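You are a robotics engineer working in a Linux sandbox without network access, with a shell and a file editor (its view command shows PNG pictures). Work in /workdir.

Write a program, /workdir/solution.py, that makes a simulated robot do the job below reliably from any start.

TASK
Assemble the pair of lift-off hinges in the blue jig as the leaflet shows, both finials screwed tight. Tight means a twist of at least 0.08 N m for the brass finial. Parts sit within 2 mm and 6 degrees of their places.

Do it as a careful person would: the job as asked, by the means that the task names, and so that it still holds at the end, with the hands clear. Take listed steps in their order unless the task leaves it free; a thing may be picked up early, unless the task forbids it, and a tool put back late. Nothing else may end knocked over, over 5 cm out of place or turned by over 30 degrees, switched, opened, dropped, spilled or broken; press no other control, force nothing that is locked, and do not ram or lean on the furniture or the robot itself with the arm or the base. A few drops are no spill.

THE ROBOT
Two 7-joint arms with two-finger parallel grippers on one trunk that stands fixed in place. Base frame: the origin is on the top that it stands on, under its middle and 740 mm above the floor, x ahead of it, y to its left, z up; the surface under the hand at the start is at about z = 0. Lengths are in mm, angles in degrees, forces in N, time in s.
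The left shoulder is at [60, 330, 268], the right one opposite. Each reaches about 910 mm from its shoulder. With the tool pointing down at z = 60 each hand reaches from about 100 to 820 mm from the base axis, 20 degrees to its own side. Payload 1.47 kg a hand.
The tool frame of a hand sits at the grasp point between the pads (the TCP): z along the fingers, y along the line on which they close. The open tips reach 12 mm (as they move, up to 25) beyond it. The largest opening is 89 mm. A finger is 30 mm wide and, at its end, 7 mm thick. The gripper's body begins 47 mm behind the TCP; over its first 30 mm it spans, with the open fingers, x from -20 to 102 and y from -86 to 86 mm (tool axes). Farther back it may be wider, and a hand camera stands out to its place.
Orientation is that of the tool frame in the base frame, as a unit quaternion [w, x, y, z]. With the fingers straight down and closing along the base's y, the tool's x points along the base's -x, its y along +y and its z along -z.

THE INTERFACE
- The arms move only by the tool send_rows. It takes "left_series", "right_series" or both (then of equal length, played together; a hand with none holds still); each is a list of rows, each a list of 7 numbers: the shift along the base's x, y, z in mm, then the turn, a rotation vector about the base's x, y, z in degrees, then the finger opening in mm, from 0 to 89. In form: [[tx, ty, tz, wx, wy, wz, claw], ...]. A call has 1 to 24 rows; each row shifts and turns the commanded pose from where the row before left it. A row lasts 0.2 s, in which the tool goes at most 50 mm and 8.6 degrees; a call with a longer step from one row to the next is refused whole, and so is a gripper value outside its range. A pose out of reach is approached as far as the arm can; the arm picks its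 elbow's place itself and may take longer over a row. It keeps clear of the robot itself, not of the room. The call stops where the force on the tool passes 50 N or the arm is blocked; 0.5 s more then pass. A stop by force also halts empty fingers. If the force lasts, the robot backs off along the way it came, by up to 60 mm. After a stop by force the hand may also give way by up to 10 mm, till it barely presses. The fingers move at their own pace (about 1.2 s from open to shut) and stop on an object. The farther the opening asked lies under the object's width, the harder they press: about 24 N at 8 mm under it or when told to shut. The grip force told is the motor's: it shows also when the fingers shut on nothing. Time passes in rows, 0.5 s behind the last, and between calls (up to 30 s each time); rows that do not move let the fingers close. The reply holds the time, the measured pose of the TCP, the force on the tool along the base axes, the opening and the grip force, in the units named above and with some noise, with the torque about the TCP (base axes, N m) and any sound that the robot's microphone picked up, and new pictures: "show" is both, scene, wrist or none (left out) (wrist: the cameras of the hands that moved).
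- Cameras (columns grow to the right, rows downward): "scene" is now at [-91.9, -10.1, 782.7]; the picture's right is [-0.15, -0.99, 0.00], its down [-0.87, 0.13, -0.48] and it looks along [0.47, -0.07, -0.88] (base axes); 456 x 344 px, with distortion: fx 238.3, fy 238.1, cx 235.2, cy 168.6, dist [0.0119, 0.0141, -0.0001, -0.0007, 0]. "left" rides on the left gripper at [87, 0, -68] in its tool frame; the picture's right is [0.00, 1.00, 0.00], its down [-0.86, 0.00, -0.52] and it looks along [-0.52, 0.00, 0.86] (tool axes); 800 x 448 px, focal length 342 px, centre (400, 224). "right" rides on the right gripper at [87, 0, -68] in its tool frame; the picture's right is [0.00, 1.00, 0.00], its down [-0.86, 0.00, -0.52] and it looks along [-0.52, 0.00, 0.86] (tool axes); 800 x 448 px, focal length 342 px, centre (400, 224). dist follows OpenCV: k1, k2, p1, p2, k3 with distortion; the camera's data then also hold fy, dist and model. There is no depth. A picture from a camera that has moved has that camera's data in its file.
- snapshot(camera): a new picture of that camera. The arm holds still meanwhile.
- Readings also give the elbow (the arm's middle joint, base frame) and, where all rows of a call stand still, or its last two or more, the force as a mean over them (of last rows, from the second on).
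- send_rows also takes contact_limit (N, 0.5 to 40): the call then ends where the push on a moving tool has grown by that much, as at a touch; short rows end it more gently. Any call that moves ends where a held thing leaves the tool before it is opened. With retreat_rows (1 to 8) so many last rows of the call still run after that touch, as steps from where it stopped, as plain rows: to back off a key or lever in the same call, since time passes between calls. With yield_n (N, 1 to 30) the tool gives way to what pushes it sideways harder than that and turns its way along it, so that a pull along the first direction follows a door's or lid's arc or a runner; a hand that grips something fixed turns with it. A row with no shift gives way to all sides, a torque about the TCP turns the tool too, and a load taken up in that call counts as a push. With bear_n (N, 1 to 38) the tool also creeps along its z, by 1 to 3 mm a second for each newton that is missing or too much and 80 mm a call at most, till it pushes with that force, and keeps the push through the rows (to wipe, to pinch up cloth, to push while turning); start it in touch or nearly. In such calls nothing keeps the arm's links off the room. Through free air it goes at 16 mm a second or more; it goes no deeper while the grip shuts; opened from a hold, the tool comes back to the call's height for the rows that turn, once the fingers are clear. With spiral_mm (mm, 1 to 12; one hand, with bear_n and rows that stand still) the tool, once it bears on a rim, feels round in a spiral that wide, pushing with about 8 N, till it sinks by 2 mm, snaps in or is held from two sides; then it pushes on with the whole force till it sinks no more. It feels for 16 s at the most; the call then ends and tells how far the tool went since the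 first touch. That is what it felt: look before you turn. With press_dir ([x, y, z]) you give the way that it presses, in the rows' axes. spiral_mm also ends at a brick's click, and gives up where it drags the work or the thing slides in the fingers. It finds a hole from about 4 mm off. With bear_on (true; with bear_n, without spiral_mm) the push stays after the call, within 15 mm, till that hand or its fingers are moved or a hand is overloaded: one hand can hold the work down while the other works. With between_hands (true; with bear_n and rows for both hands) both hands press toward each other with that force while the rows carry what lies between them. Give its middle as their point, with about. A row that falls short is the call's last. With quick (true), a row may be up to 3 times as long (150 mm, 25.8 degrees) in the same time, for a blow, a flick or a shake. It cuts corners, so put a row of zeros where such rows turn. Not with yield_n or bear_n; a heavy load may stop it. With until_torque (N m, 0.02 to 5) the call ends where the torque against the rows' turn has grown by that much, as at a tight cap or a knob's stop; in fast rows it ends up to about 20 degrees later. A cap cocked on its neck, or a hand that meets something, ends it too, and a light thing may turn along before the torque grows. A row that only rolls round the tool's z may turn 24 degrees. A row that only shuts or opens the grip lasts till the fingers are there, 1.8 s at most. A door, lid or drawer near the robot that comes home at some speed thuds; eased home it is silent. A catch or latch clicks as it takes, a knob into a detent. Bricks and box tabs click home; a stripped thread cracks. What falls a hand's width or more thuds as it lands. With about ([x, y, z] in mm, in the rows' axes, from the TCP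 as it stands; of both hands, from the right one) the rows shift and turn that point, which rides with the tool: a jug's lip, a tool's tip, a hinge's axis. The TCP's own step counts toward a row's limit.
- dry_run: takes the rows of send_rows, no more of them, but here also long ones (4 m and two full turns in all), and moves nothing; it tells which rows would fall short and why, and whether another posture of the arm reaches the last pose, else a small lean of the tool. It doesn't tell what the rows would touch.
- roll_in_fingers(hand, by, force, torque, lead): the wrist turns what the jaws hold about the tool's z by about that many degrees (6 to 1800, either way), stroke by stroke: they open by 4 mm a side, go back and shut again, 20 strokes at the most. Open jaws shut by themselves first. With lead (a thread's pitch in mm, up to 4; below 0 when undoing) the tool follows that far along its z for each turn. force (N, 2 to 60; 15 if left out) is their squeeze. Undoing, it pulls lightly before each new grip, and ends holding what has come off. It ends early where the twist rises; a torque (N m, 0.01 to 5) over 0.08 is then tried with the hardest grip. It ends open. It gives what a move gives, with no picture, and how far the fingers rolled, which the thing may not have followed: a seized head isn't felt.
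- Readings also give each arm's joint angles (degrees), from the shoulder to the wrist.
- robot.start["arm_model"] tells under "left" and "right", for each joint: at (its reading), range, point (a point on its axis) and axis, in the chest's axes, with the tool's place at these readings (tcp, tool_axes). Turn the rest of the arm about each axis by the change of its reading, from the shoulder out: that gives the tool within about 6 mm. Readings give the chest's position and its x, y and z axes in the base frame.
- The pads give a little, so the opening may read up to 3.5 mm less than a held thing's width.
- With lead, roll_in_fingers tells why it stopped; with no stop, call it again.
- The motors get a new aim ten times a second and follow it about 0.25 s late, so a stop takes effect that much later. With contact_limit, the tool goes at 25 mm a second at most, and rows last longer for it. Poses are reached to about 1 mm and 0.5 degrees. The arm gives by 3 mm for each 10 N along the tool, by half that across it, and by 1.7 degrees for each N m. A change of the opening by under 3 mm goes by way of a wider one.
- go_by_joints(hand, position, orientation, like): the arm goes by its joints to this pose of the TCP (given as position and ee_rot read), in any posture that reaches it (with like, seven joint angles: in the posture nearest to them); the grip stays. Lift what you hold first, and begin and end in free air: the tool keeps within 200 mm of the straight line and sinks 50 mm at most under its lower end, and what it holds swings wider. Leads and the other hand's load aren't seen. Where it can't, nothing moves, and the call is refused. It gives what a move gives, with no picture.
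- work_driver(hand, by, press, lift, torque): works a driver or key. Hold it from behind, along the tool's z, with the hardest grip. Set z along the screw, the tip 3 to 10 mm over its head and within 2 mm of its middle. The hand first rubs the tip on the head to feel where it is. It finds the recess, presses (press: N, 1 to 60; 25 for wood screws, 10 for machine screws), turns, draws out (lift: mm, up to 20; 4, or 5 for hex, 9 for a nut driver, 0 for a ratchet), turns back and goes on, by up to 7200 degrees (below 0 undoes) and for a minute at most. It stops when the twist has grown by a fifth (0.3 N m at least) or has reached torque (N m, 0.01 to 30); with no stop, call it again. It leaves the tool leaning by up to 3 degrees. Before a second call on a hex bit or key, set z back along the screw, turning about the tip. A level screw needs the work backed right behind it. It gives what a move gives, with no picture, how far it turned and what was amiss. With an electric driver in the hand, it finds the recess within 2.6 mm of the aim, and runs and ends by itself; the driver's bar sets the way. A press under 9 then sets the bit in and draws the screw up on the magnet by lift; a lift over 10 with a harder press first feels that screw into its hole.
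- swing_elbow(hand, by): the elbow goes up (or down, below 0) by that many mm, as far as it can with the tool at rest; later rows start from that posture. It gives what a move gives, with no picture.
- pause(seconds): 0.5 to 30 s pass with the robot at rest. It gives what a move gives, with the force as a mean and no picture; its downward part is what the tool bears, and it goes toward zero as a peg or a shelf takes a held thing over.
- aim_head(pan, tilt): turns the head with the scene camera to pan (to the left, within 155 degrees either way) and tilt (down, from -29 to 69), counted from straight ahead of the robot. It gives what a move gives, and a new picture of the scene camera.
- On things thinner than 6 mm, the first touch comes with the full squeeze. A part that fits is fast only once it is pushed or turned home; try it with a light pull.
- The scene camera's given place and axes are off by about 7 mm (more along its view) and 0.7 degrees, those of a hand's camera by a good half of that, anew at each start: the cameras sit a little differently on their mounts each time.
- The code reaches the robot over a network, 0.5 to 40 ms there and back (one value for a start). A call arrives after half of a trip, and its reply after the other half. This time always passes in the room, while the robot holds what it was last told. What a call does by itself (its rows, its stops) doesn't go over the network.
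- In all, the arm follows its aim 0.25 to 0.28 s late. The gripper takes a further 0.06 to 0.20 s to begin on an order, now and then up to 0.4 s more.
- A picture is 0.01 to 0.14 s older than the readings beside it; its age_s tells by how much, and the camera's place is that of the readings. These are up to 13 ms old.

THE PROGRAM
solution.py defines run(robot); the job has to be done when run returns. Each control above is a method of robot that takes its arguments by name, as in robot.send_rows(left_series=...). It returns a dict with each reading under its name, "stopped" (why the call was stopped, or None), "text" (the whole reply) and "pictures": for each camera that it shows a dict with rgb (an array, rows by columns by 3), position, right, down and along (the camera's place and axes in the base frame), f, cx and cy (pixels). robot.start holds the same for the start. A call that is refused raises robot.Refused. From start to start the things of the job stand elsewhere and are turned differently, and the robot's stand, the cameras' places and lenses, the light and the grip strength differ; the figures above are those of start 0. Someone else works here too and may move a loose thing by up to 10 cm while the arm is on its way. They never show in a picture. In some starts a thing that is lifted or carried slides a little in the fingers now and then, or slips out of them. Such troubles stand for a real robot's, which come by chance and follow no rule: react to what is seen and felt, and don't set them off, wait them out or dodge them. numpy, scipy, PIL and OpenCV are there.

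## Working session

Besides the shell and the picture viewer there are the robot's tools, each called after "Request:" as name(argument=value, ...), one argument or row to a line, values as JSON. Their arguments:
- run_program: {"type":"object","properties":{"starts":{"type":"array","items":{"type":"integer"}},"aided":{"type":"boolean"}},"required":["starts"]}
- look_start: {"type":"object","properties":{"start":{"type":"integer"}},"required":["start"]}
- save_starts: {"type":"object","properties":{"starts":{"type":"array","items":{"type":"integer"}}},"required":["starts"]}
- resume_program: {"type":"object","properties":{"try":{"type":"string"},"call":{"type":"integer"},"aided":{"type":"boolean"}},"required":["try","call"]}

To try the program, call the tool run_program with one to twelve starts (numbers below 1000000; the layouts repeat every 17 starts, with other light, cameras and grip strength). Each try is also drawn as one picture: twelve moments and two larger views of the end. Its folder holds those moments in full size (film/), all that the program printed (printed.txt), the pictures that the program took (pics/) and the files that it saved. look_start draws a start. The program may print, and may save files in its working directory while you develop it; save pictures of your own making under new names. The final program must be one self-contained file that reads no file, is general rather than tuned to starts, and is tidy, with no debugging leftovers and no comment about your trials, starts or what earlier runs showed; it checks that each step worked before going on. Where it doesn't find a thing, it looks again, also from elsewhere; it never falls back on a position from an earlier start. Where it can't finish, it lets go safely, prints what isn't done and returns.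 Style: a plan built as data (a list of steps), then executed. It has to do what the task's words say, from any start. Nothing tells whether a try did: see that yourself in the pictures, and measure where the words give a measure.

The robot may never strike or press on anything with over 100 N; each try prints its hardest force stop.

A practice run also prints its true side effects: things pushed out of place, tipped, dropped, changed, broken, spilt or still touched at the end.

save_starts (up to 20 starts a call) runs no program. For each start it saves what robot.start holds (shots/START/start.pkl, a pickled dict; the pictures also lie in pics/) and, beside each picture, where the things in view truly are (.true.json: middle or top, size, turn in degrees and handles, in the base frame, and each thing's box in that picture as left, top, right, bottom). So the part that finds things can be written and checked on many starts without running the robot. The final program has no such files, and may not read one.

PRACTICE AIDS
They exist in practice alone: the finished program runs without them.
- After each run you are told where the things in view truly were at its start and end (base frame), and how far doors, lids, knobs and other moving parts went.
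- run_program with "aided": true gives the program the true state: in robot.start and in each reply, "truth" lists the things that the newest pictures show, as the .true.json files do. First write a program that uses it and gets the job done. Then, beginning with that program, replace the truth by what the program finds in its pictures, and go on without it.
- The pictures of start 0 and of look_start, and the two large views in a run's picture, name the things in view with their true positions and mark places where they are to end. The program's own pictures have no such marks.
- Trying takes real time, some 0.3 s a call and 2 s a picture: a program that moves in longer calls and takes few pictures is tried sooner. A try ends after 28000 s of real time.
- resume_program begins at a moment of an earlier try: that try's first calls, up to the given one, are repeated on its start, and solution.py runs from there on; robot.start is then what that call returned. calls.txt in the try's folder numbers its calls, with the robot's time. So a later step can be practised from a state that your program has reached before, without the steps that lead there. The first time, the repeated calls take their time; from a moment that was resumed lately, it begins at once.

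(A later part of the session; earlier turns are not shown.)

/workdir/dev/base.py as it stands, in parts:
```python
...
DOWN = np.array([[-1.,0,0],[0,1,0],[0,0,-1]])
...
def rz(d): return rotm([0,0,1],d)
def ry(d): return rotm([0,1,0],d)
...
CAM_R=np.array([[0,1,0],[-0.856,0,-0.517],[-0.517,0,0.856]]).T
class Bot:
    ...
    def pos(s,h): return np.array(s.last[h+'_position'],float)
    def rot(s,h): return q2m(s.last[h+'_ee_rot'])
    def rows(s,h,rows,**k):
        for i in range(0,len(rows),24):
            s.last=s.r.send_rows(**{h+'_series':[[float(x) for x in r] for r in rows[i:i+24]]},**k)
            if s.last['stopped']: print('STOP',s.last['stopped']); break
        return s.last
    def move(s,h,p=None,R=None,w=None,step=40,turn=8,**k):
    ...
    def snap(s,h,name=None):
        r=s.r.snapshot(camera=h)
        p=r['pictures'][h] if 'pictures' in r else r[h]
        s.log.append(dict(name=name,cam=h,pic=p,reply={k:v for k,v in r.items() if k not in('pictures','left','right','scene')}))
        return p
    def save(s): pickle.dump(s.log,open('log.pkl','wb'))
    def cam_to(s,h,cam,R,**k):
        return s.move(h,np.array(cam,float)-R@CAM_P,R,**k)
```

```bash
cd /workdir; ls -R runs/003_start0; cat runs/003_start0/calls.txt | head -30; cat runs/003_start0/printed.txt | head -3
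```

```text
runs/003_start0:
calls.txt
film
film.png
log.pkl
pics
printed.txt
solution.py

runs/003_start0/film:
00_0s.png
01_0s.png
02_6s.png
03_6s.png
04_6s.png
05_6s.png
06_12s.png
07_12s.png
08_12s.png
09_12s.png
10_12s.png
11_12s.png

runs/003_start0/pics:
000_left.json
000_left.png
000_right.json
000_right.png
000_scene.json
000_scene.png
002_right.json
002_right.png
005_right.json
005_right.png
008_right.json
008_right.png
010_right.json
010_right.png
012_right.json
012_right.png
014_left.json
014_left.png
017_left.json
017_left.png
1 1.4 s send_rows
2 1.4 s snapshot
3 3.1 s send_rows
4 4.8 s send_rows
5 4.8 s snapshot
6 6.0 s send_rows
7 6.0 s snapshot
8 8.1 s send_rows
9 8.1 s snapshot
10 9.2 s send_rows
11 9.2 s snapshot
12 10.8 s send_rows
13 10.8 s snapshot
14 11.9 s send_rows
15 11.9 s snapshot
['Refused', '__class__', '__delattr__', '__dict__', '__dir__', '__doc__', '__eq__', '__firstlineno__', '__format__', '__ge__', '__getattr__', '__getattribute__', '__getstate__', '__gt__', '__hash__', '__init__', '__init_subclass__', '__le__', '__lt__', '__module__', '__ne__', '__new__', '__reduce__', '__reduce_ex__', '__repr__', '__setattr__', '__sizeof__', '__static_attributes__', '__str__', '__subclasshook__', '__weakref__', '_answer', '_n', 'start']
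right to [ 437.6 -130.   315.1] at [ 437.7 -130.6  315. ] rot err [ 0.1 -0.   0.1] F [0.4, 0.3, 1.0] w 88.9 t 1.4
{'stopped': None, 'text': 'taken', 'taken': '', 'truth': [{'name': 'frame leaf', 'centre': [350.0, 169.0, 58.0], 'size': [58.0, 16.0, 100.0], 'yaw': 90.0, 'tilt': 0, 'foot_top_z': [8.0, 108.0]}, {'name': 'steel pivot pin', 'centre': [245.0, 125.0, 46.0], 'size': [8.0, 8.0, 76.0], 'yaw': -90.0, 'tilt': 0, 'foot_top_z': [8.0, 84.0]}, {'name': 'door leaf', 'centre': [271.0, 269.0, 7.0], 'size': [48.0, 16.0, 100.0], 'yaw': 69.0, 'tilt': 85, 'foot_top_z': [-6.0, 20.0]}, {'name': 'frame leaf', 'centre': [350.0, -309.0, 58.0], 'size': [58.0, 16.0, 100.0], 'yaw': -90.0, 'tilt': 0, 'foot_top_z': [8.0, 108.0]}, {'name': 'steel pivot pin', 'centre': [245.0, -265.0, 46.0], 'size': [8.0, 8.0, 76.0], 'yaw': -90.0, 'tilt': 0, 'foot_top_z': [8.0, 84.0]}, {'name': 'door leaf', 'centre': [373.0, -471.0, 5.0], 'size': [48.0, 16.0, 100.0], 'yaw': -67.0, 'tilt': 90, 'foot_top_z': [-6.0, 17.0]}, {'name': 'brass finial', 'centre': [408.0, 295.0, 13.0], 'size': [17.0, 17.0, 26.0], 'yaw': -129.0, 'tilt': 0, 'foot_top_z': [0.0, 26.0]}, {'name': 'brass finial', 'centre': [446.0, -269.0, 13.0], 'size': [17.0, 17.0, 26.0], 'yaw': 63.0, 'tilt': 0, 'foot_top_z': [0.0, 26.0]}, {'name': 'leaflet', 'centre': [590.0, -154.0, 133.0], 'size': [420.0, 193.0, 265.0], 'yaw': -95.0, 'tilt': 0, 'foot_top_z': [0.0, 265.0]}]}
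```

```bash
cd /workdir; python3 -c "
import cv2
im=cv2.imread('runs/003_start0/pics/002_right.png')
im=cv2.rotate(im,cv2.ROTATE_180)
cv2.imwrite('/tmp/a.png',cv2.resize(im,None,fx=2,fy=2,interpolation=cv2.INTER_CUBIC))"
```

```text
(no output)
```

View /tmp/a.png

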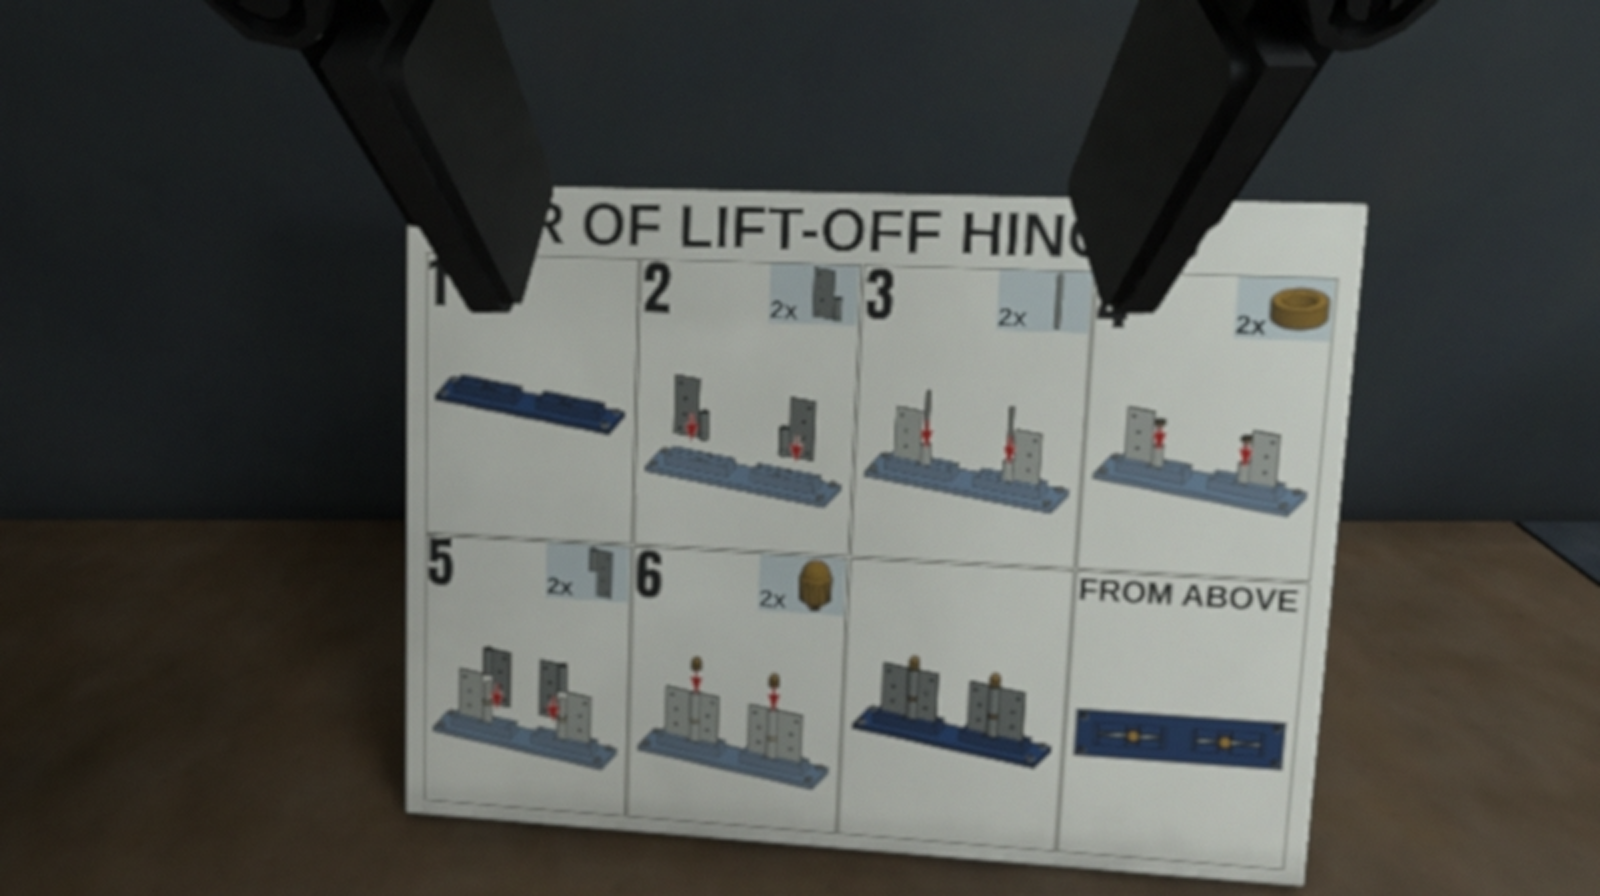

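View /workdir/runs/003_start0/pics/008_right.png

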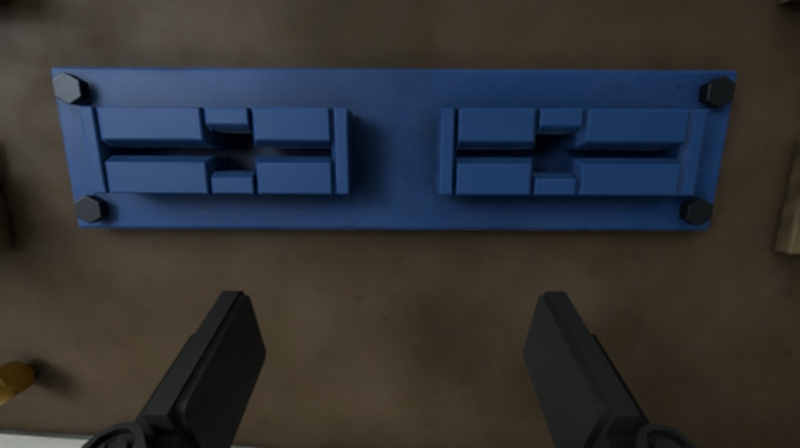

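View /workdir/runs/003_start0/pics/012_right.png

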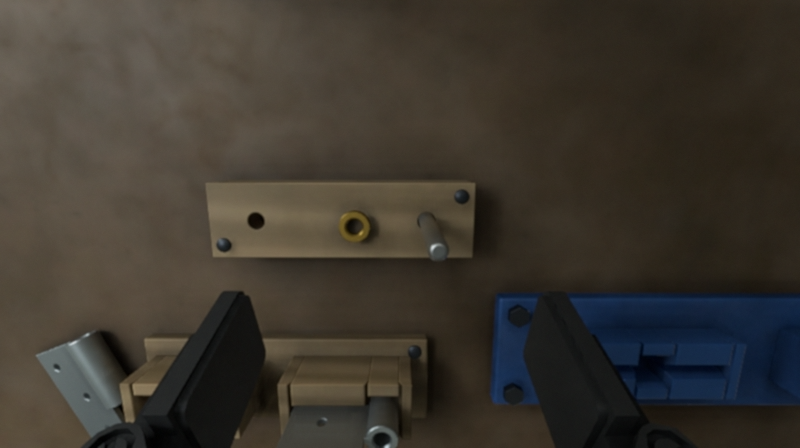

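View /workdir/runs/003_start0/pics/017_left.png

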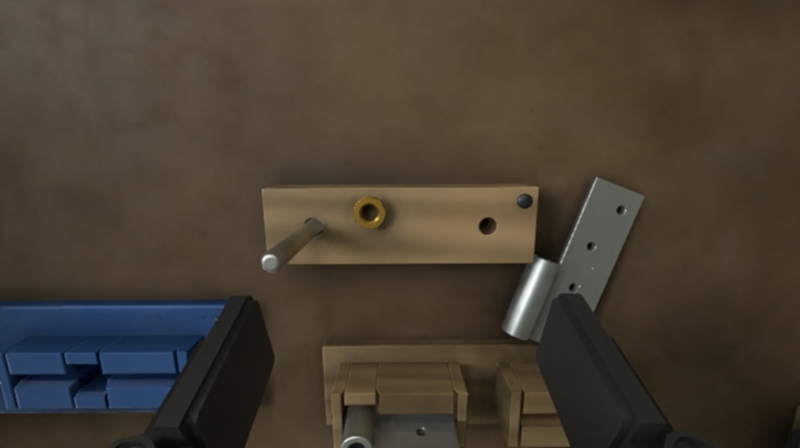

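View /workdir/runs/003_start0/film.png

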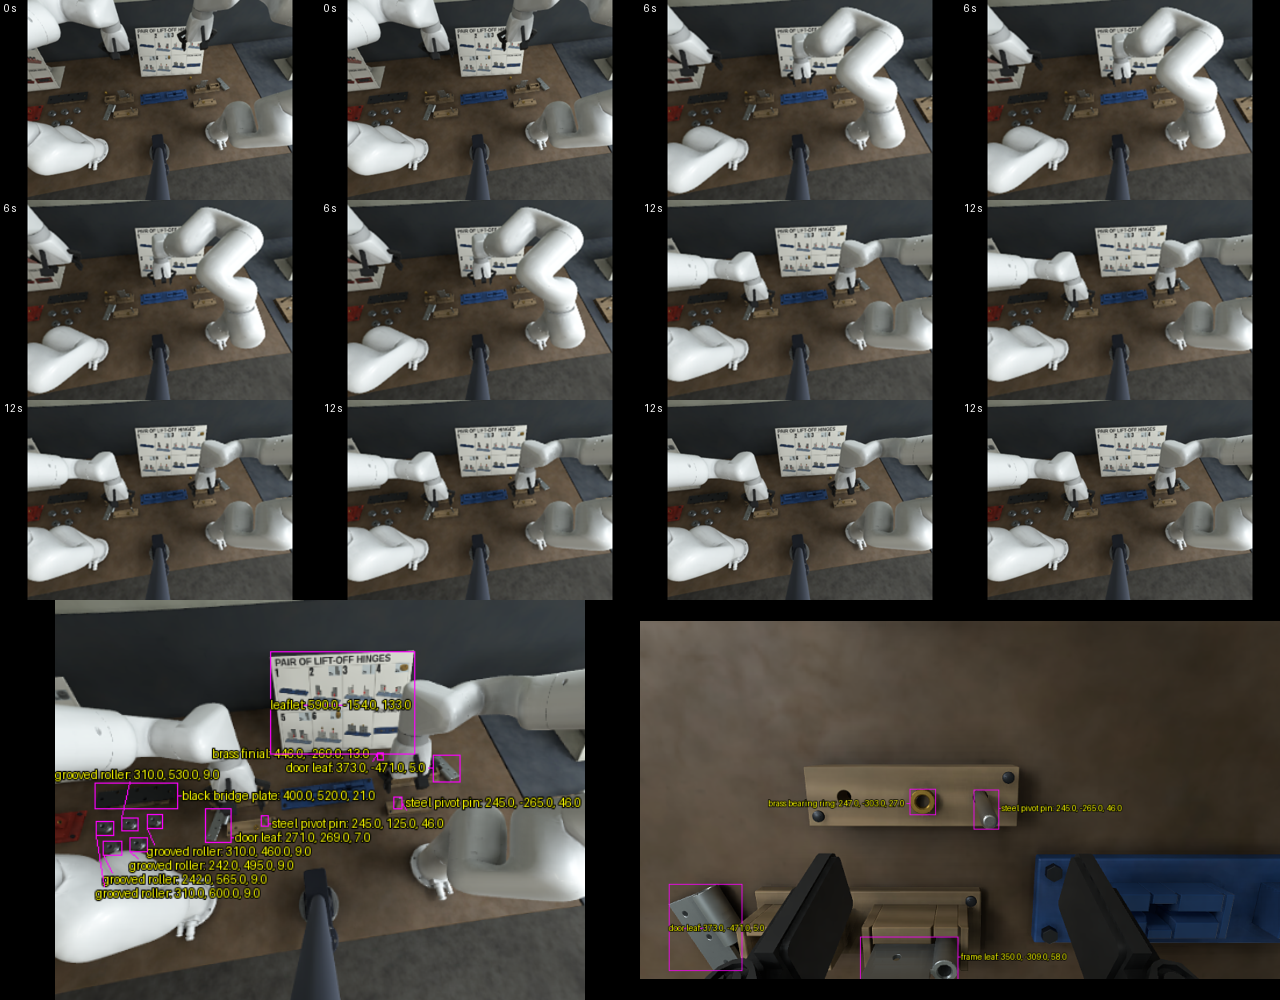

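```bash
cd /workdir && cat > dev/e2.py <<'EOF'
def look_at(b,h,target,dist,yaw,elev,name):
    # camera looks at target from dist; elev = angle of the view below the horizon
    R=rz(yaw)@ry(-(90-31.1-elev))@DOWN
    along=R@CAM_R[:,2]
    # put the target in the upper part of the picture
    d=R@(CAM_R@np.array([0,-0.2,1.])); d/=np.linalg.norm(d)
    b.cam_to(h,np.array(target)-d*dist,R); return b.snap(h,name)
def run(robot):
    b=Bot(robot)
    b.move('left',[350,330,330],DOWN)
    R=ry(-25)@DOWN
    b.cam_to('right',[400,-130,230],R); b.snap('right','leaflet')
    b.cam_to('right',[380,-130,150],R); b.snap('right','leaflet')
    b.move('right',[330,-130,250],DOWN)
    look_at(b,'right',[350,-309,70],170,0,50,'frame')
    b.move('right',[330,-330,250],DOWN)
    look_at(b,'right',[373,-471,5],150,0,70,'door')
    b.move('right',[330,-450,200],DOWN)
    look_at(b,'right',[373,-471,5],150,-60,50,'door')
    b.move('right',[330,-450,200],DOWN)
    b.move('left',[400,330,200],DOWN)
    look_at(b,'left',[408,295,13],130,0,55,'finial')
    b.move('left',[400,330,200],DOWN)
    b.move('left',[400,330,200],rz(-60)@DOWN)
    look_at(b,'left',[408,295,13],130,-90,30,'finial')
    b.save()
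EOF
cat dev/base.py dev/e2.py > solution.py
cat > dev/zoom.py <<'EOF'
import sys,cv2,numpy as np
# zoom.py out scale file[:x0,y0,x1,y1][:r] ...
out=sys.argv[1]; sc=float(sys.argv[2]); ims=[]
for a in sys.argv[3:]:
    p=a.split(':'); im=cv2.imread(p[0])
    for q in p[1:]:
        if q=='r': im=cv2.rotate(im,cv2.ROTATE_180)
        elif q=='g': im=(255*(im/255.)**0.6).astype(np.uint8)
        else:
            x0,y0,x1,y1=map(int,q.split(',')); im=im[y0:y1,x0:x1]
    ims.append(cv2.resize(im,None,fx=sc,fy=sc,interpolation=cv2.INTER_CUBIC if sc>=1 else cv2.INTER_AREA))
W=1620; rows=[];cur=[];w=0
for im in ims:
    if cur and w+im.shape[1]>W: rows.append(cur);cur=[];w=0
    cur.append(im);w+=im.shape[1]+4
rows.append(cur)
H=sum(max(i.shape[0] for i in r)+4 for r in rows); Wm=max(sum(i.shape[1]+4 for i in r) for r in rows)
o=np.zeros((H,Wm,3),np.uint8);y=0
for r in rows:
    x=0
    for i in r: o[y:y+i.shape[0],x:x+i.shape[1]]=i;x+=i.shape[1]+4
    y+=max(i.shape[0] for i in r)+4
cv2.imwrite(out,o)
EOF
```

```text
(no output)
```

Request:
run_program(
  starts=[0],
)

```text
start 0: the program ran to its end; ended at 28 s after 22 calls; force stops 0; side effects: none; picture: runs/004_start0/film.png
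truly, at the start (base frame, mm): frame leaf middle [350.0, 169.0, 58.0], turned 90.0 degrees; steel pivot pin middle [245.0, 125.0, 46.0], turned -90.0 degrees; door leaf middle [271.0, 269.0, 7.0], turned 69.0 degrees; frame leaf middle [350.0, -309.0, 58.0], turned -90.0 degrees; steel pivot pin middle [245.0, -265.0, 46.0], turned -90.0 degrees; door leaf middle [373.0, -471.0, 5.0], turned -67.0 degrees; brass finial middle [408.0, 295.0, 13.0], turned -129.0 degrees; brass finial middle [446.0, -269.0, 13.0], turned 63.0 degrees; leaflet middle [590.0, -154.0, 133.0], turned -95.0 degrees
truly, at the end (base frame, mm): frame leaf middle [350.0, 169.0, 58.0], turned 90.0 degrees; steel pivot pin middle [245.0, 125.0, 46.0], turned -90.0 degrees; brass bearing ring middle [237.0, 155.0, 27.0], turned -97.0 degrees; door leaf middle [271.0, 269.0, 7.0], turned 69.0 degrees; frame leaf middle [350.0, -309.0, 58.0], turned -90.0 degrees; steel pivot pin middle [245.0, -265.0, 46.0], turned -90.0 degrees; brass bearing ring middle [247.0, -303.0, 27.0], turned -104.0 degrees; door leaf middle [373.0, -471.0, 5.0], turned -67.0 degrees; brass finial middle [408.0, 295.0, 13.0], turned -129.0 degrees; brass finial middle [446.0, -269.0, 13.0], turned 63.0 degrees; grooved roller middle [310.0, 460.0, 9.0], turned -90.0 degrees; black bridge plate middle [400.0, 520.0, 21.0], turned -90.0 degrees; grooved roller middle [310.0, 530.0, 9.0], turned -90.0 degrees; grooved roller middle [242.0, 495.0, 9.0], turned -90.0 degrees; grooved roller middle [242.0, 565.0, 9.0], turned -90.0 degrees; guide pillar middle [185.0, -770.0, 54.0], turned -90.0 degrees
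left to [350. 330. 330.] at [351.2 329.  329.1] rot err [0. 0. 0.] F [0.8, -0.3, 0.1] w 89.1 t 2.5
right to [ 507.6 -130.   205.1] at [ 508.2 -129.2  204.8] rot err [ 0.3 -0.4  0.2] F [0.9, 0.1, -0.3] w 88.9 t 4.0
right to [ 487.6 -130.   125.1] at [ 487.3 -132.4  125.8] rot err [-0.2  0.3  0.1] F [-0.4, -0.6, -0.4] w 88.9 t 5.3
right to [ 330. -130.  250.] at [ 328.9 -127.9  249.1] rot err [-0.3  0.6 -0.3] F [0.0, -0.3, 1.4] w 88.9 t 7.0
right to [ 364.8 -309.   165.4] at [ 364.7 -309.9  164.6] rot err [-0.1 -0.6  0.2] F [0.0, 0.6, 0.1] w 88.9 t 8.8
right to [ 330. -330.  250.] at [ 331.  -329.8  251.2] rot err [ 0.2  0.5 -0.2] F [0.7, -0.3, 0.1] w 88.9 t 9.9
right to [ 422.5 -471.    69.8] at [ 423.1 -471.    68.1] rot err [ 0.2 -0.3 -0.1] F [-0.1, -0.2, -0.3] w 88.9 t 11.8
right to [ 330. -450.  200.] at [ 327.6 -448.8  200.8] rot err [0.  0.1 0.2] F [0.2, 0.5, -1.0] w 88.9 t 13.4
right to [ 385.2 -492.1   82.8] at [ 387.2 -494.2   84.6] rot err [-0.2 -0.   0.1] F [0.7, -0.7, -0.4] w 88.9 t 15.5
right to [ 330. -450.  200.] at [ 330.4 -449.   199.1] rot err [ 0.1  0.1 -0.3] F [0.0, -0.3, -0.6] w 88.9 t 17.7
left to [400. 330. 200.] at [398.4 330.9 201. ] rot err [ 0.  -0.2  0. ] F [0.3, -0.3, 0.1] w 89.1 t 19.0
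left to [447.1 295.   70.1] at [449.4 295.3  71.5] rot err [0.1 0.2 0.1] F [0.7, -0.1, -0.3] w 89.1 t 21.1
left to [400. 330. 200.] at [399.3 327.8 200.5] rot err [-0.1  0.1  0. ] F [-0.7, 0.4, -0.7] w 89.1 t 23.2
left to [400. 330. 200.] at [399.8 332.8 198.7] rot err [ 0.  -0.2  0. ] F [-0.5, 0.2, 0.4] w 89.1 t 26.3
left to [408.  283.7  81.3] at [399.5 330.3 193.8] rot err [-27.1  -7.3 -28.3] F [0.6, -0.3, -0.7] w 89.1 t 27.7
```

```bash
cd /workdir; ls runs/004_start0/pics/*.png; P=runs/004_start0/pics; F=($(ls $P/*.png | tail -n +4)); python3 dev/zoom.py /tmp/a.png 2 ${F[1]}:r; python3 dev/zoom.py /tmp/b.png 1 ${F[2]}:g ${F[3]}:g ${F[4]}:g ${F[5]}:g
```

```text
runs/004_start0/pics/000_left.png
runs/004_start0/pics/000_right.png
runs/004_start0/pics/000_scene.png
runs/004_start0/pics/003_right.png
runs/004_start0/pics/006_right.png
runs/004_start0/pics/009_right.png
runs/004_start0/pics/013_right.png
runs/004_start0/pics/016_right.png
runs/004_start0/pics/021_left.png
runs/004_start0/pics/026_left.png
```

View /tmp/a.png

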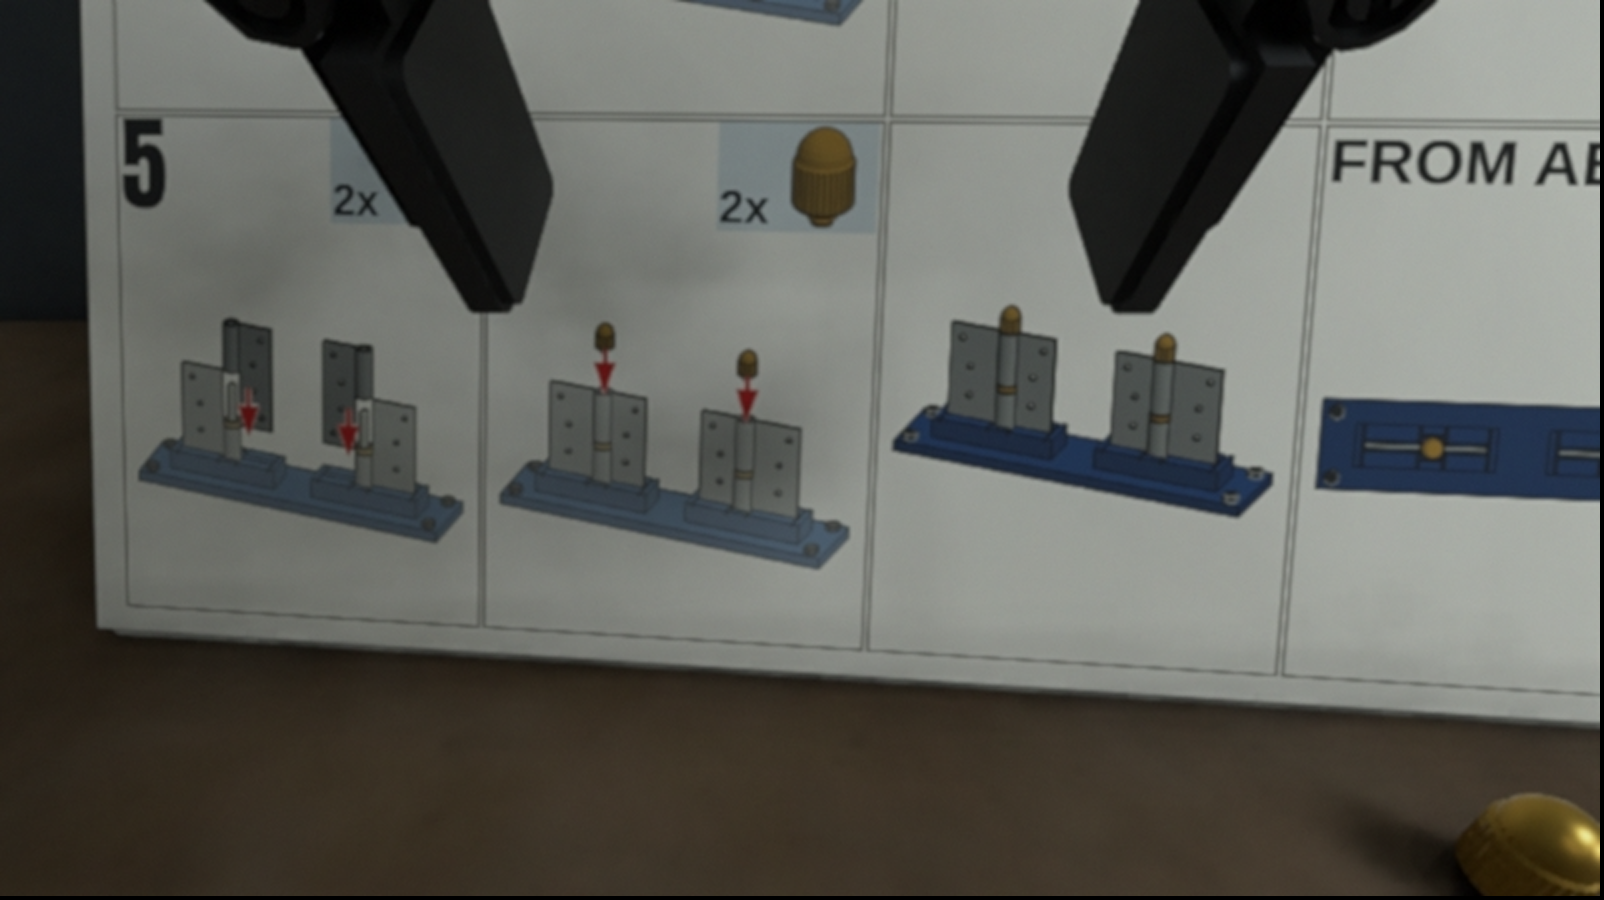

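View /tmp/b.png

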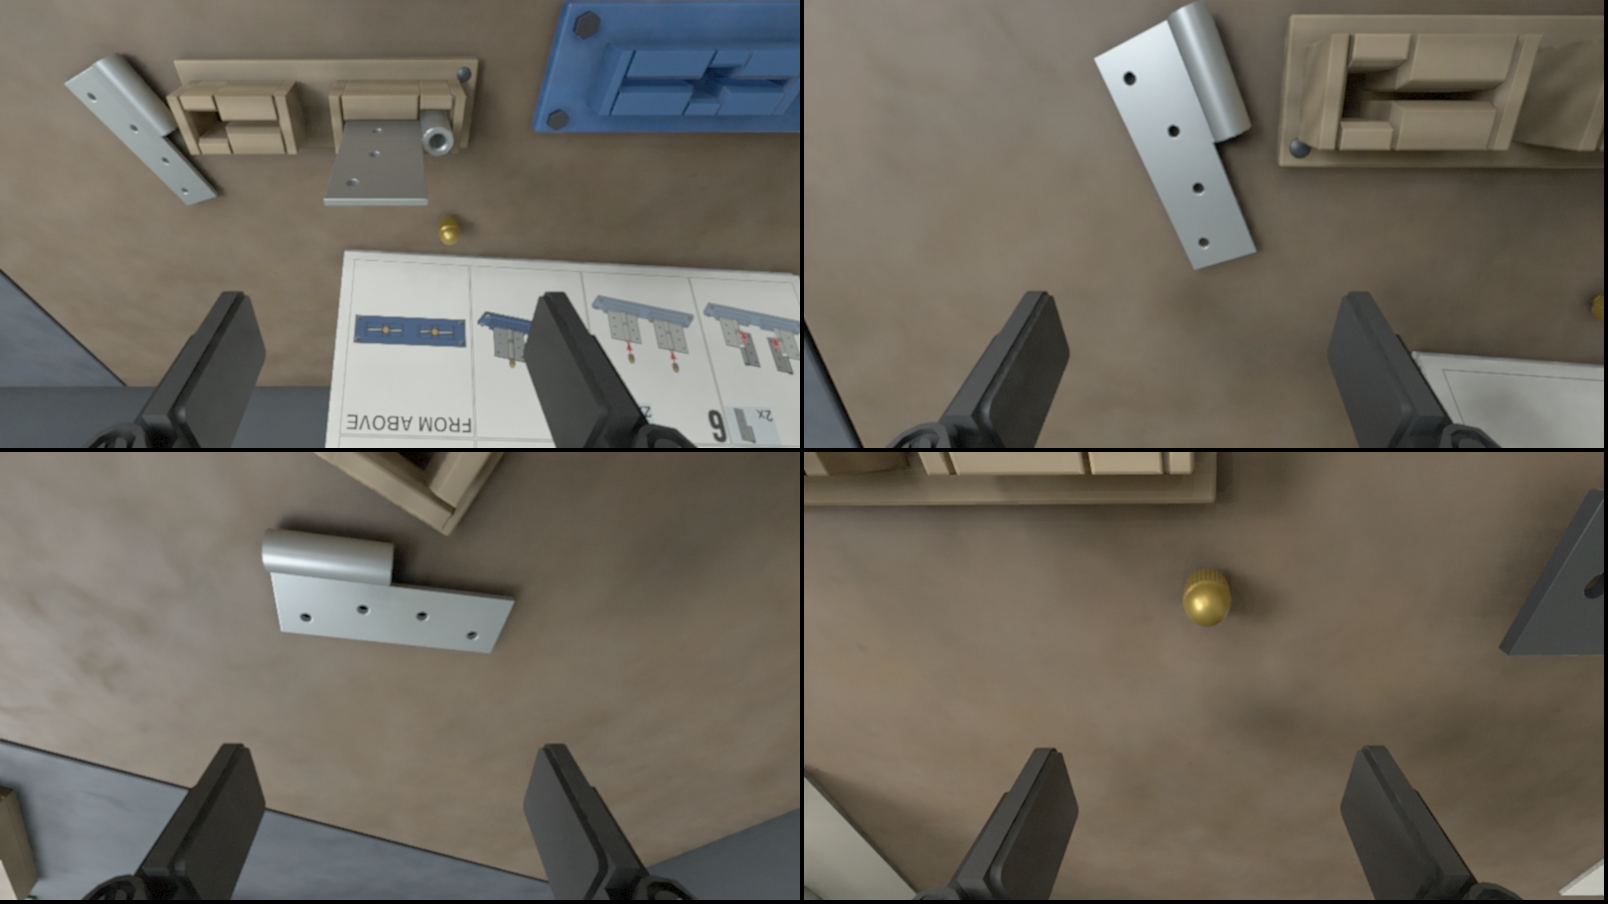

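Request:
save_starts(
  starts=[17,18,19,20,21,22,23,24,25,26,27,28,29,30,31,32,33,34,35,36],
)

```text
shots/17: start.pkl, pics/000_scene.true.json, pics/000_right.true.json, pics/000_left.true.json
shots/18: start.pkl, pics/000_scene.true.json, pics/000_right.true.json, pics/000_left.true.json
shots/19: start.pkl, pics/000_scene.true.json, pics/000_right.true.json, pics/000_left.true.json
shots/20: start.pkl, pics/000_scene.true.json, pics/000_right.true.json, pics/000_left.true.json
shots/21: start.pkl, pics/000_scene.true.json, pics/000_right.true.json, pics/000_left.true.json
shots/22: start.pkl, pics/000_scene.true.json, pics/000_right.true.json, pics/000_left.true.json
shots/23: start.pkl, pics/000_scene.true.json, pics/000_right.true.json, pics/000_left.true.json
shots/24: start.pkl, pics/000_scene.true.json, pics/000_right.true.json, pics/000_left.true.json
shots/25: start.pkl, pics/000_scene.true.json, pics/000_right.true.json, pics/000_left.true.json
shots/26: start.pkl, pics/000_scene.true.json, pics/000_right.true.json, pics/000_left.true.json
shots/27: start.pkl, pics/000_scene.true.json, pics/000_right.true.json, pics/000_left.true.json
shots/28: start.pkl, pics/000_scene.true.json, pics/000_right.true.json, pics/000_left.true.json
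shots/29: start.pkl, pics/000_scene.true.json, pics/000_right.true.json, pics/000_left.true.json
shots/30: start.pkl, pics/000_scene.true.json, pics/000_right.true.json, pics/000_left.true.json
shots/31: start.pkl, pics/000_scene.true.json, pics/000_right.true.json, pics/000_left.true.json
shots/32: start.pkl, pics/000_scene.true.json, pics/000_right.true.json, pics/000_left.true.json
shots/33: start.pkl, pics/000_scene.true.json, pics/000_right.true.json, pics/000_left.true.json
shots/34: start.pkl, pics/000_scene.true.json, pics/000_right.true.json, pics/000_left.true.json
shots/35: start.pkl, pics/000_scene.true.json, pics/000_right.true.json, pics/000_left.true.json
shots/36: start.pkl, pics/000_scene.true.json, pics/000_right.true.json, pics/000_left.true.json
```

```bash
cd /workdir; python3 -c "
import json,pickle
for l in range(17):
  for s in range(l,37,17):
    seen={}
    for c in ['scene','left','right']:
        for t in json.load(open(f'shots/{s}/pics/000_{c}.true.json'))['things']:
            seen[(t['name'],tuple(t['centre']))]=t
    d=pickle.load(open(f'shots/{s}/start.pkl','rb'))
    print(s,'f',d['left']['f'],d['right']['f'],' '.join(f\"{t['name'].split()[-1][:4] if 'frame' not in t['name'] else 'FR'}{[int(x) for x in t['centre']]}/{int(t['yaw'])}/{t['tilt']}\".replace(' ','') for k,t in sorted(seen.items()) if t['name'] in ('door leaf','brass finial','leaflet')))
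"
python3 - <<'EOF'
import cv2,numpy as np
ims=[cv2.imread(f'/workdir/shots/{s}/pics/000_scene.png')[60:260] for s in range(16)]
cv2.imwrite('/tmp/a.png',np.vstack([np.hstack(ims[i*4:i*4+4]) for i in range(4)]))
EOF
```

```text
Traceback (most recent call last):
  File "<string>", line 10, in <module>
    print(s,'f',d['left']['f'],d['right']['f'],' '.join(f"{t['name'].split()[-1][:4] if 'frame' not in t['name'] else 'FR'}{[int(x) for x in t['centre']]}/{int(t['yaw'])}/{t['tilt']}".replace(' ','') for k,t in sorted(seen.items()) if t['name'] in ('door leaf','brass finial','leaflet')))
                ~^^^^^^^^
KeyError: 'left'
```

View /tmp/a.png

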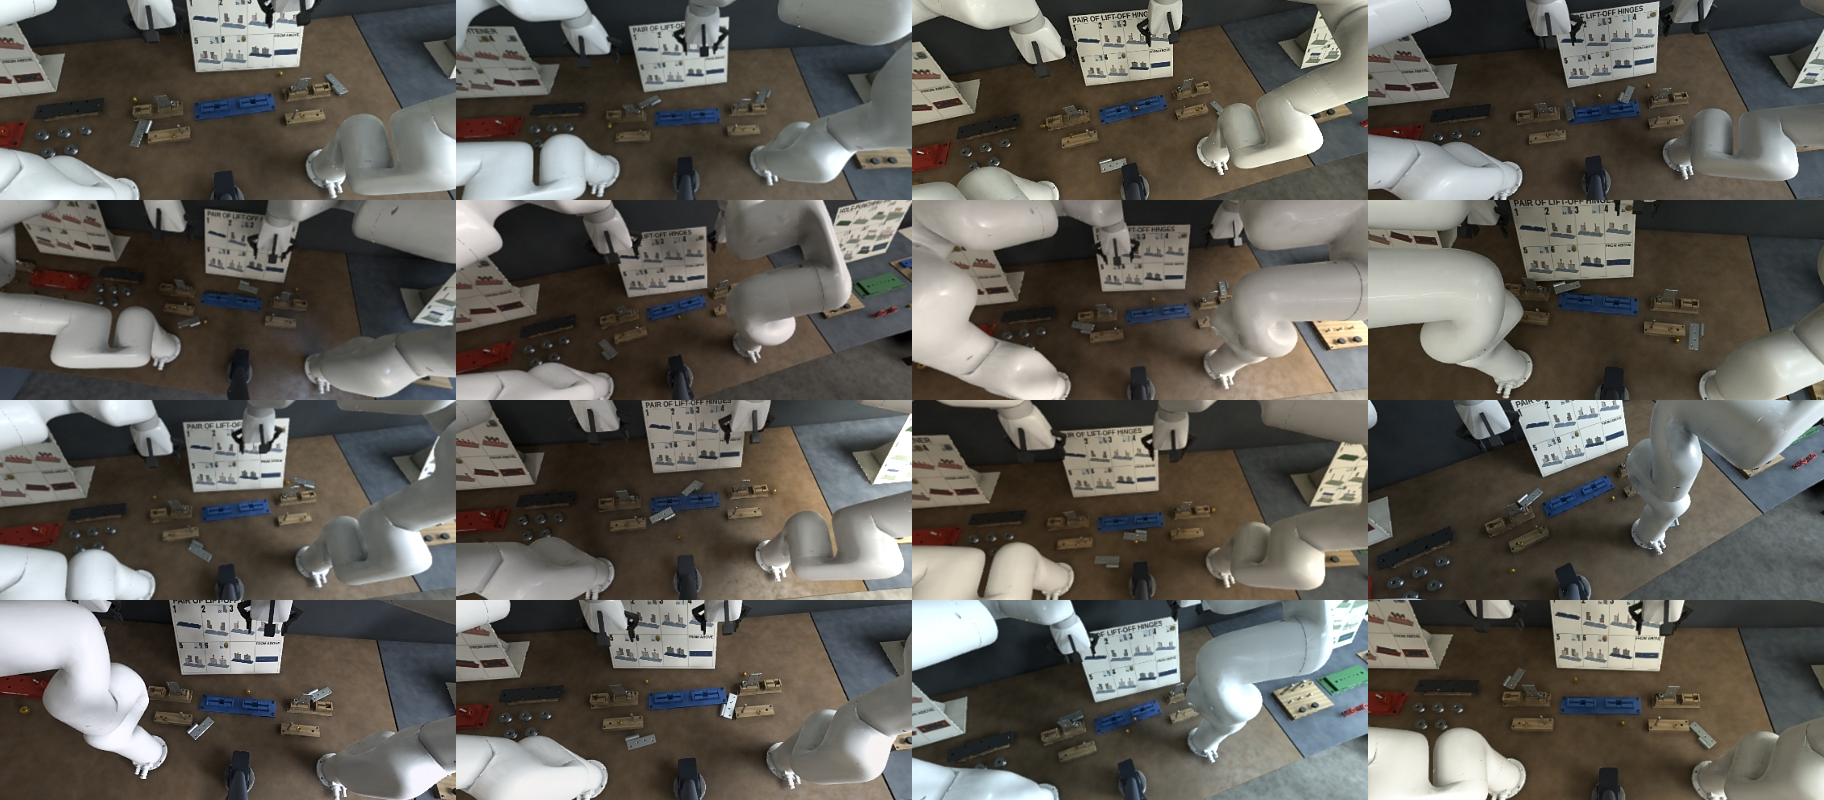

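```bash
cd /workdir; cat > /tmp/t.py <<'EOF'
import json,pickle
for l in range(17):
  for s in range(l,37,17):
    seen={}
    for c in ['scene','left','right']:
        for t in json.load(open(f'shots/{s}/pics/000_{c}.true.json'))['things']:
            seen[(t['name'],tuple(t['centre']))]=t
    d=pickle.load(open(f'shots/{s}/start.pkl','rb'))
    P=d.get('pictures',d)
    print(s,'f',P['left']['f'],P['right']['f'],' '.join(f"{t['name'].split()[-1][:5]}{[int(x) for x in t['centre']]}/{int(t['yaw'])}/{t['tilt']}".replace(' ','') for k,t in sorted(seen.items()) if t['name'] in ('door leaf','brass finial','leaflet')))
print(d.keys())
EOF
python3 /tmp/t.py
```

```text
0 f 341.8 341.8 finia[408,295,13]/-129/0 finia[446,-269,13]/63/0 leaf[271,269,7]/69/85 leaf[373,-471,5]/-67/90 leafl[590,-154,133]/-95/0
17 f 341.8 341.8 finia[408,295,13]/-129/0 finia[446,-269,13]/63/0 leaf[271,269,7]/69/85 leaf[373,-471,5]/-67/90 leafl[590,-154,133]/-95/0
34 f 341.8 341.8 finia[408,295,13]/-129/0 finia[446,-269,13]/63/0 leaf[271,269,7]/69/85 leaf[373,-471,5]/-67/90 leafl[590,-154,133]/-95/0
1 f 341.8 341.8 finia[259,332,8]/-92/90 finia[385,-366,13]/-16/0 leaf[364,-393,8]/58/93 leaf[368,160,5]/28/90 leafl[545,-12,133]/-85/0
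18 f 341.8 341.8 finia[259,332,8]/-92/90 finia[385,-366,13]/-16/0 leaf[364,-393,8]/58/93 leaf[368,160,5]/28/90 leafl[545,-12,133]/-85/0
35 f 341.8 341.8 finia[259,332,8]/-92/90 finia[385,-366,13]/-16/0 leaf[364,-393,8]/58/93 leaf[368,160,5]/28/90 leafl[545,-12,133]/-85/0
2 f 341.8 341.8 finia[322,-76,21]/141/52 finia[350,316,8]/179/90 leaf[118,60,5]/-179/90 leaf[224,-432,5]/-68/90 leafl[580,-103,133]/-97/0
19 f 341.8 341.8 finia[322,-76,21]/141/52 finia[350,316,8]/179/90 leaf[118,60,5]/-179/90 leaf[224,-432,5]/-68/90 leafl[580,-103,133]/-97/0
36 f 341.8 341.8 finia[322,-76,21]/141/52 finia[350,316,8]/179/90 leaf[118,60,5]/-179/90 leaf[224,-432,5]/-68/90 leafl[580,-103,133]/-97/0
3 f 341.8 341.8 finia[358,-55,13]/-140/0 finia[381,-281,13]/69/0 leaf[305,72,18]/102/105 leaf[356,-178,8]/-120/83 leafl[536,-124,133]/-86/0
20 f 341.8 341.8 finia[358,-55,13]/-140/0 finia[381,-281,13]/69/0 leaf[305,72,18]/102/105 leaf[356,-178,8]/-120/83 leafl[536,-124,133]/-86/0
4 f 341.8 341.8 finia[439,-239,13]/81/0 leaf[186,260,5]/30/90 leaf[425,4,5]/168/90 leafl[579,33,133]/-91/0
21 f 341.8 341.8 finia[200,182,13]/-95/0 finia[439,-239,13]/81/0 leaf[186,260,5]/30/90 leaf[425,5,5]/168/90 leafl[579,33,133]/-91/0
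5 f 341.8 341.8 finia[401,-329,13]/118/0 leaf[215,285,5]/-58/90 leafl[527,-65,133]/-99/0
22 f 341.8 341.8 finia[270,-65,13]/163/0 finia[401,-329,13]/118/0 leaf[177,-425,5]/137/90 leaf[215,285,5]/-58/90 leafl[527,-65,133]/-99/0
6 f 341.8 341.8 finia[405,-107,13]/-105/0 leaf[304,231,9]/-18/90 leaf[421,-478,9]/79/91 leafl[571,-81,133]/-96/0
23 f 341.8 341.8 finia[328,-510,13]/-125/0 finia[405,-107,13]/-105/0 leaf[304,231,9]/-18/90 leaf[421,-478,9]/79/91 leafl[571,-81,133]/-96/0
7 f 341.8 341.8 finia[208,-203,13]/46/0 finia[382,471,13]/-127/0 leaf[234,-273,5]/83/90 leaf[397,212,9]/-154/88 leafl[531,178,133]/-81/0
24 f 341.8 341.8 finia[208,-203,13]/46/0 finia[382,471,13]/-127/0 leaf[234,-273,5]/83/90 leaf[397,212,9]/-154/88 leafl[531,178,133]/-81/0
8 f 341.8 341.8 finia[443,287,13]/-77/0 finia[444,-338,8]/113/90 leaf[168,94,5]/142/90 leaf[433,-415,5]/-25/90 leafl[535,-105,133]/-95/0
25 f 341.8 341.8 finia[443,287,13]/-77/0 finia[444,-338,8]/113/90 leaf[168,94,5]/142/90 leaf[433,-415,5]/-25/90 leafl[535,-105,133]/-95/0
9 f 341.8 341.8 finia[339,-417,13]/50/0 leaf[269,81,9]/24/88 leaf[393,-59,9]/45/95 leafl[595,-96,133]/-91/0
26 f 341.8 341.8 finia[169,18,13]/176/0 finia[339,-417,13]/50/0 leaf[269,81,9]/24/88 leaf[393,-59,9]/45/95 leafl[595,-96,133]/-91/0
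10 f 341.8 341.8 finia[305,-359,8]/52/90 leaf[109,138,5]/-6/90 leaf[216,15,5]/170/90 leafl[536,94,133]/-90/0
27 f 341.8 341.8 leaf[109,138,5]/-6/90 leaf[216,15,5]/170/90 leafl[536,94,133]/-90/0
11 f 341.8 341.8 finia[164,158,13]/28/0 finia[249,-282,13]/149/0 leaf[81,-449,5]/67/90 leaf[419,8,7]/-156/85 leafl[573,-288,133]/-93/0
28 f 341.8 341.8 leaf[419,8,7]/-156/85 leafl[573,-288,133]/-93/0
12 f 341.8 341.8 finia[343,-6,13]/-83/0 leaf[177,164,5]/-127/90 leaf[373,-298,7]/-146/85 leafl[524,87,133]/-83/0
29 f 341.8 341.8 leaf[177,164,5]/-127/90 leaf[373,-298,7]/-146/85 leafl[524,87,133]/-83/0
13 f 341.8 341.8 finia[414,-256,13]/-50/0 finia[417,135,13]/-82/0 leaf[179,159,5]/-168/90 leaf[284,-172,10]/-111/95 leafl[577,55,133]/-96/0
30 f 341.8 341.8 finia[414,-256,13]/-50/0 finia[417,135,13]/-82/0 leaf[179,159,5]/-168/90 leaf[284,-172,10]/-111/95 leafl[577,55,133]/-96/0
14 f 341.8 341.8 leaf[354,-468,9]/-131/82 leaf[360,171,5]/6/90 leafl[481,-165,133]/-94/0
31 f 341.8 341.8 finia[209,-44,13]/45/0 finia[247,-91,23]/115/0 leaf[354,-468,9]/-131/82 leaf[360,171,5]/6/90 leafl[481,-165,133]/-94/0
15 f 341.8 341.8 finia[254,-49,13]/53/0 finia[440,131,13]/-67/0 leaf[215,-323,5]/-52/90 leaf[453,381,5]/-110/90 leafl[595,1,133]/-92/0
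32 f 341.8 341.8 finia[254,-49,13]/53/0 finia[440,131,13]/-67/0 leaf[216,-323,5]/-52/90 leaf[453,381,5]/-110/90 leafl[595,2,133]/-92/0
16 f 341.8 341.8 finia[243,326,13]/165/0 finia[387,-284,13]/10/0 leaf[366,-411,9]/111/90 leaf[438,327,5]/118/90 leafl[568,-121,133]/-91/0
33 f 341.8 341.8 finia[243,326,13]/165/0 finia[387,-284,13]/10/0 leaf[366,-411,9]/111/90 leaf[438,327,5]/118/90 leafl[568,-121,133]/-91/0
dict_keys(['stopped', 'text', 'time', 'left_position', 'left_ee_rot', 'left_wrist_force', 'left_ft_torque', 'left_width', 'left_finger_force', 'left_joint angles', 'left_elbow', 'right_position', 'right_ee_rot', 'right_wrist_force', 'right_ft_torque', 'right_width', 'right_finger_force', 'right_joint angles', 'right_elbow', 'chest position', 'chest axes', 'head pan, tilt', 'pictures', 'arm_model'])
```

```bash
cd /workdir && cat > dev/e3.py <<'EOF'
def orient(yaw,lean): return rz(yaw)@ry(lean)@DOWN
def view(b,h,target,dist,yaw,lean,name,up=0.2):
    R=orient(yaw,lean)
    d=R@(CAM_R@np.array([0,-up,1.])); d/=np.linalg.norm(d)
    b.cam_to(h,np.array(target)-d*dist,R); b.rows(h,[[0]*6+[b.w[h]]]*2); p=b.snap(h,name); b.log[-1]['pose']=(b.pos(h),b.rot(h),b.last[h+'_width']); print(b.last[h+'_joint angles']); return p
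def run(robot):
    b=Bot(robot)
    b.move('left',[350,330,330],DOWN)
    tgt=[330,-150,200]
    b.move('right',tgt,DOWN)
    for i in range(3):
        b.rows('right',[[0]*6+[89]]); print('zero',b.pos('right'))
    for i in range(4): b.move('right',tgt,DOWN)
    for i in range(5):
        b.rows('right',[[0.3,0,0,0,0,0,89]]); print('+.3',b.pos('right'))
    for i in range(5):
        b.rows('right',[[-0.3,0,0,0,0,0,89]]); print('-.3',b.pos('right'))
    print(robot.dry_run(right_series=[[0,0,0,0,0,90,89],[0,0,0,0,0,90,89],[0,0,0,0,0,90,89],[0,0,0,0,0,90,89]]))
    print(robot.dry_run(right_series=[[0,0,0,0,0,-90,89],[0,0,0,0,0,-90,89],[0,0,0,0,0,-90,89],[0,0,0,0,0,-90,89]]))
    print(robot.dry_run(right_series=[[-330,150,0,0,0,0,89]]))
    print(robot.dry_run(right_series=[[0,480,130,0,0,0,89]]))
    J=[330,-70,15]
    for yaw,lean,d in [(0,20,230),(0,0,230),(0,35,230),(-45,20,260),(-90,20,300),(-135,20,260),(-180,10,230),(-180,25,230),(-90,20,300)]:
        view(b,'right',J,d,yaw,lean,'jig')
    b.move('right',[330,-330,250],orient(-45,0))
    for yaw,lean,d in [(0,20,230),(0,0,230),(-90,20,280),(-90,0,280),(-170,15,230),(-90,20,280)]:
        view(b,'right',[320,-330,15],d,yaw,lean,'rack')
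    b.move('right',[330,-330,300],orient(-45,0))
    b.move('right',[440,-130,260],orient(0,-25))
    for w in (89,70,50,30,16,8,0):
        b.w['right']=w
        b.rows('right',[[0]*6+[w]]*2); b.snap('right','fingers'); b.log[-1]['pose']=(b.pos('right'),b.rot('right'),b.last['right_width']); print(w,b.last['right_width'],b.last['right_finger_force'])
    b.save()
EOF
cat dev/base.py dev/e3.py > solution.py
```

```text
(no output)
```

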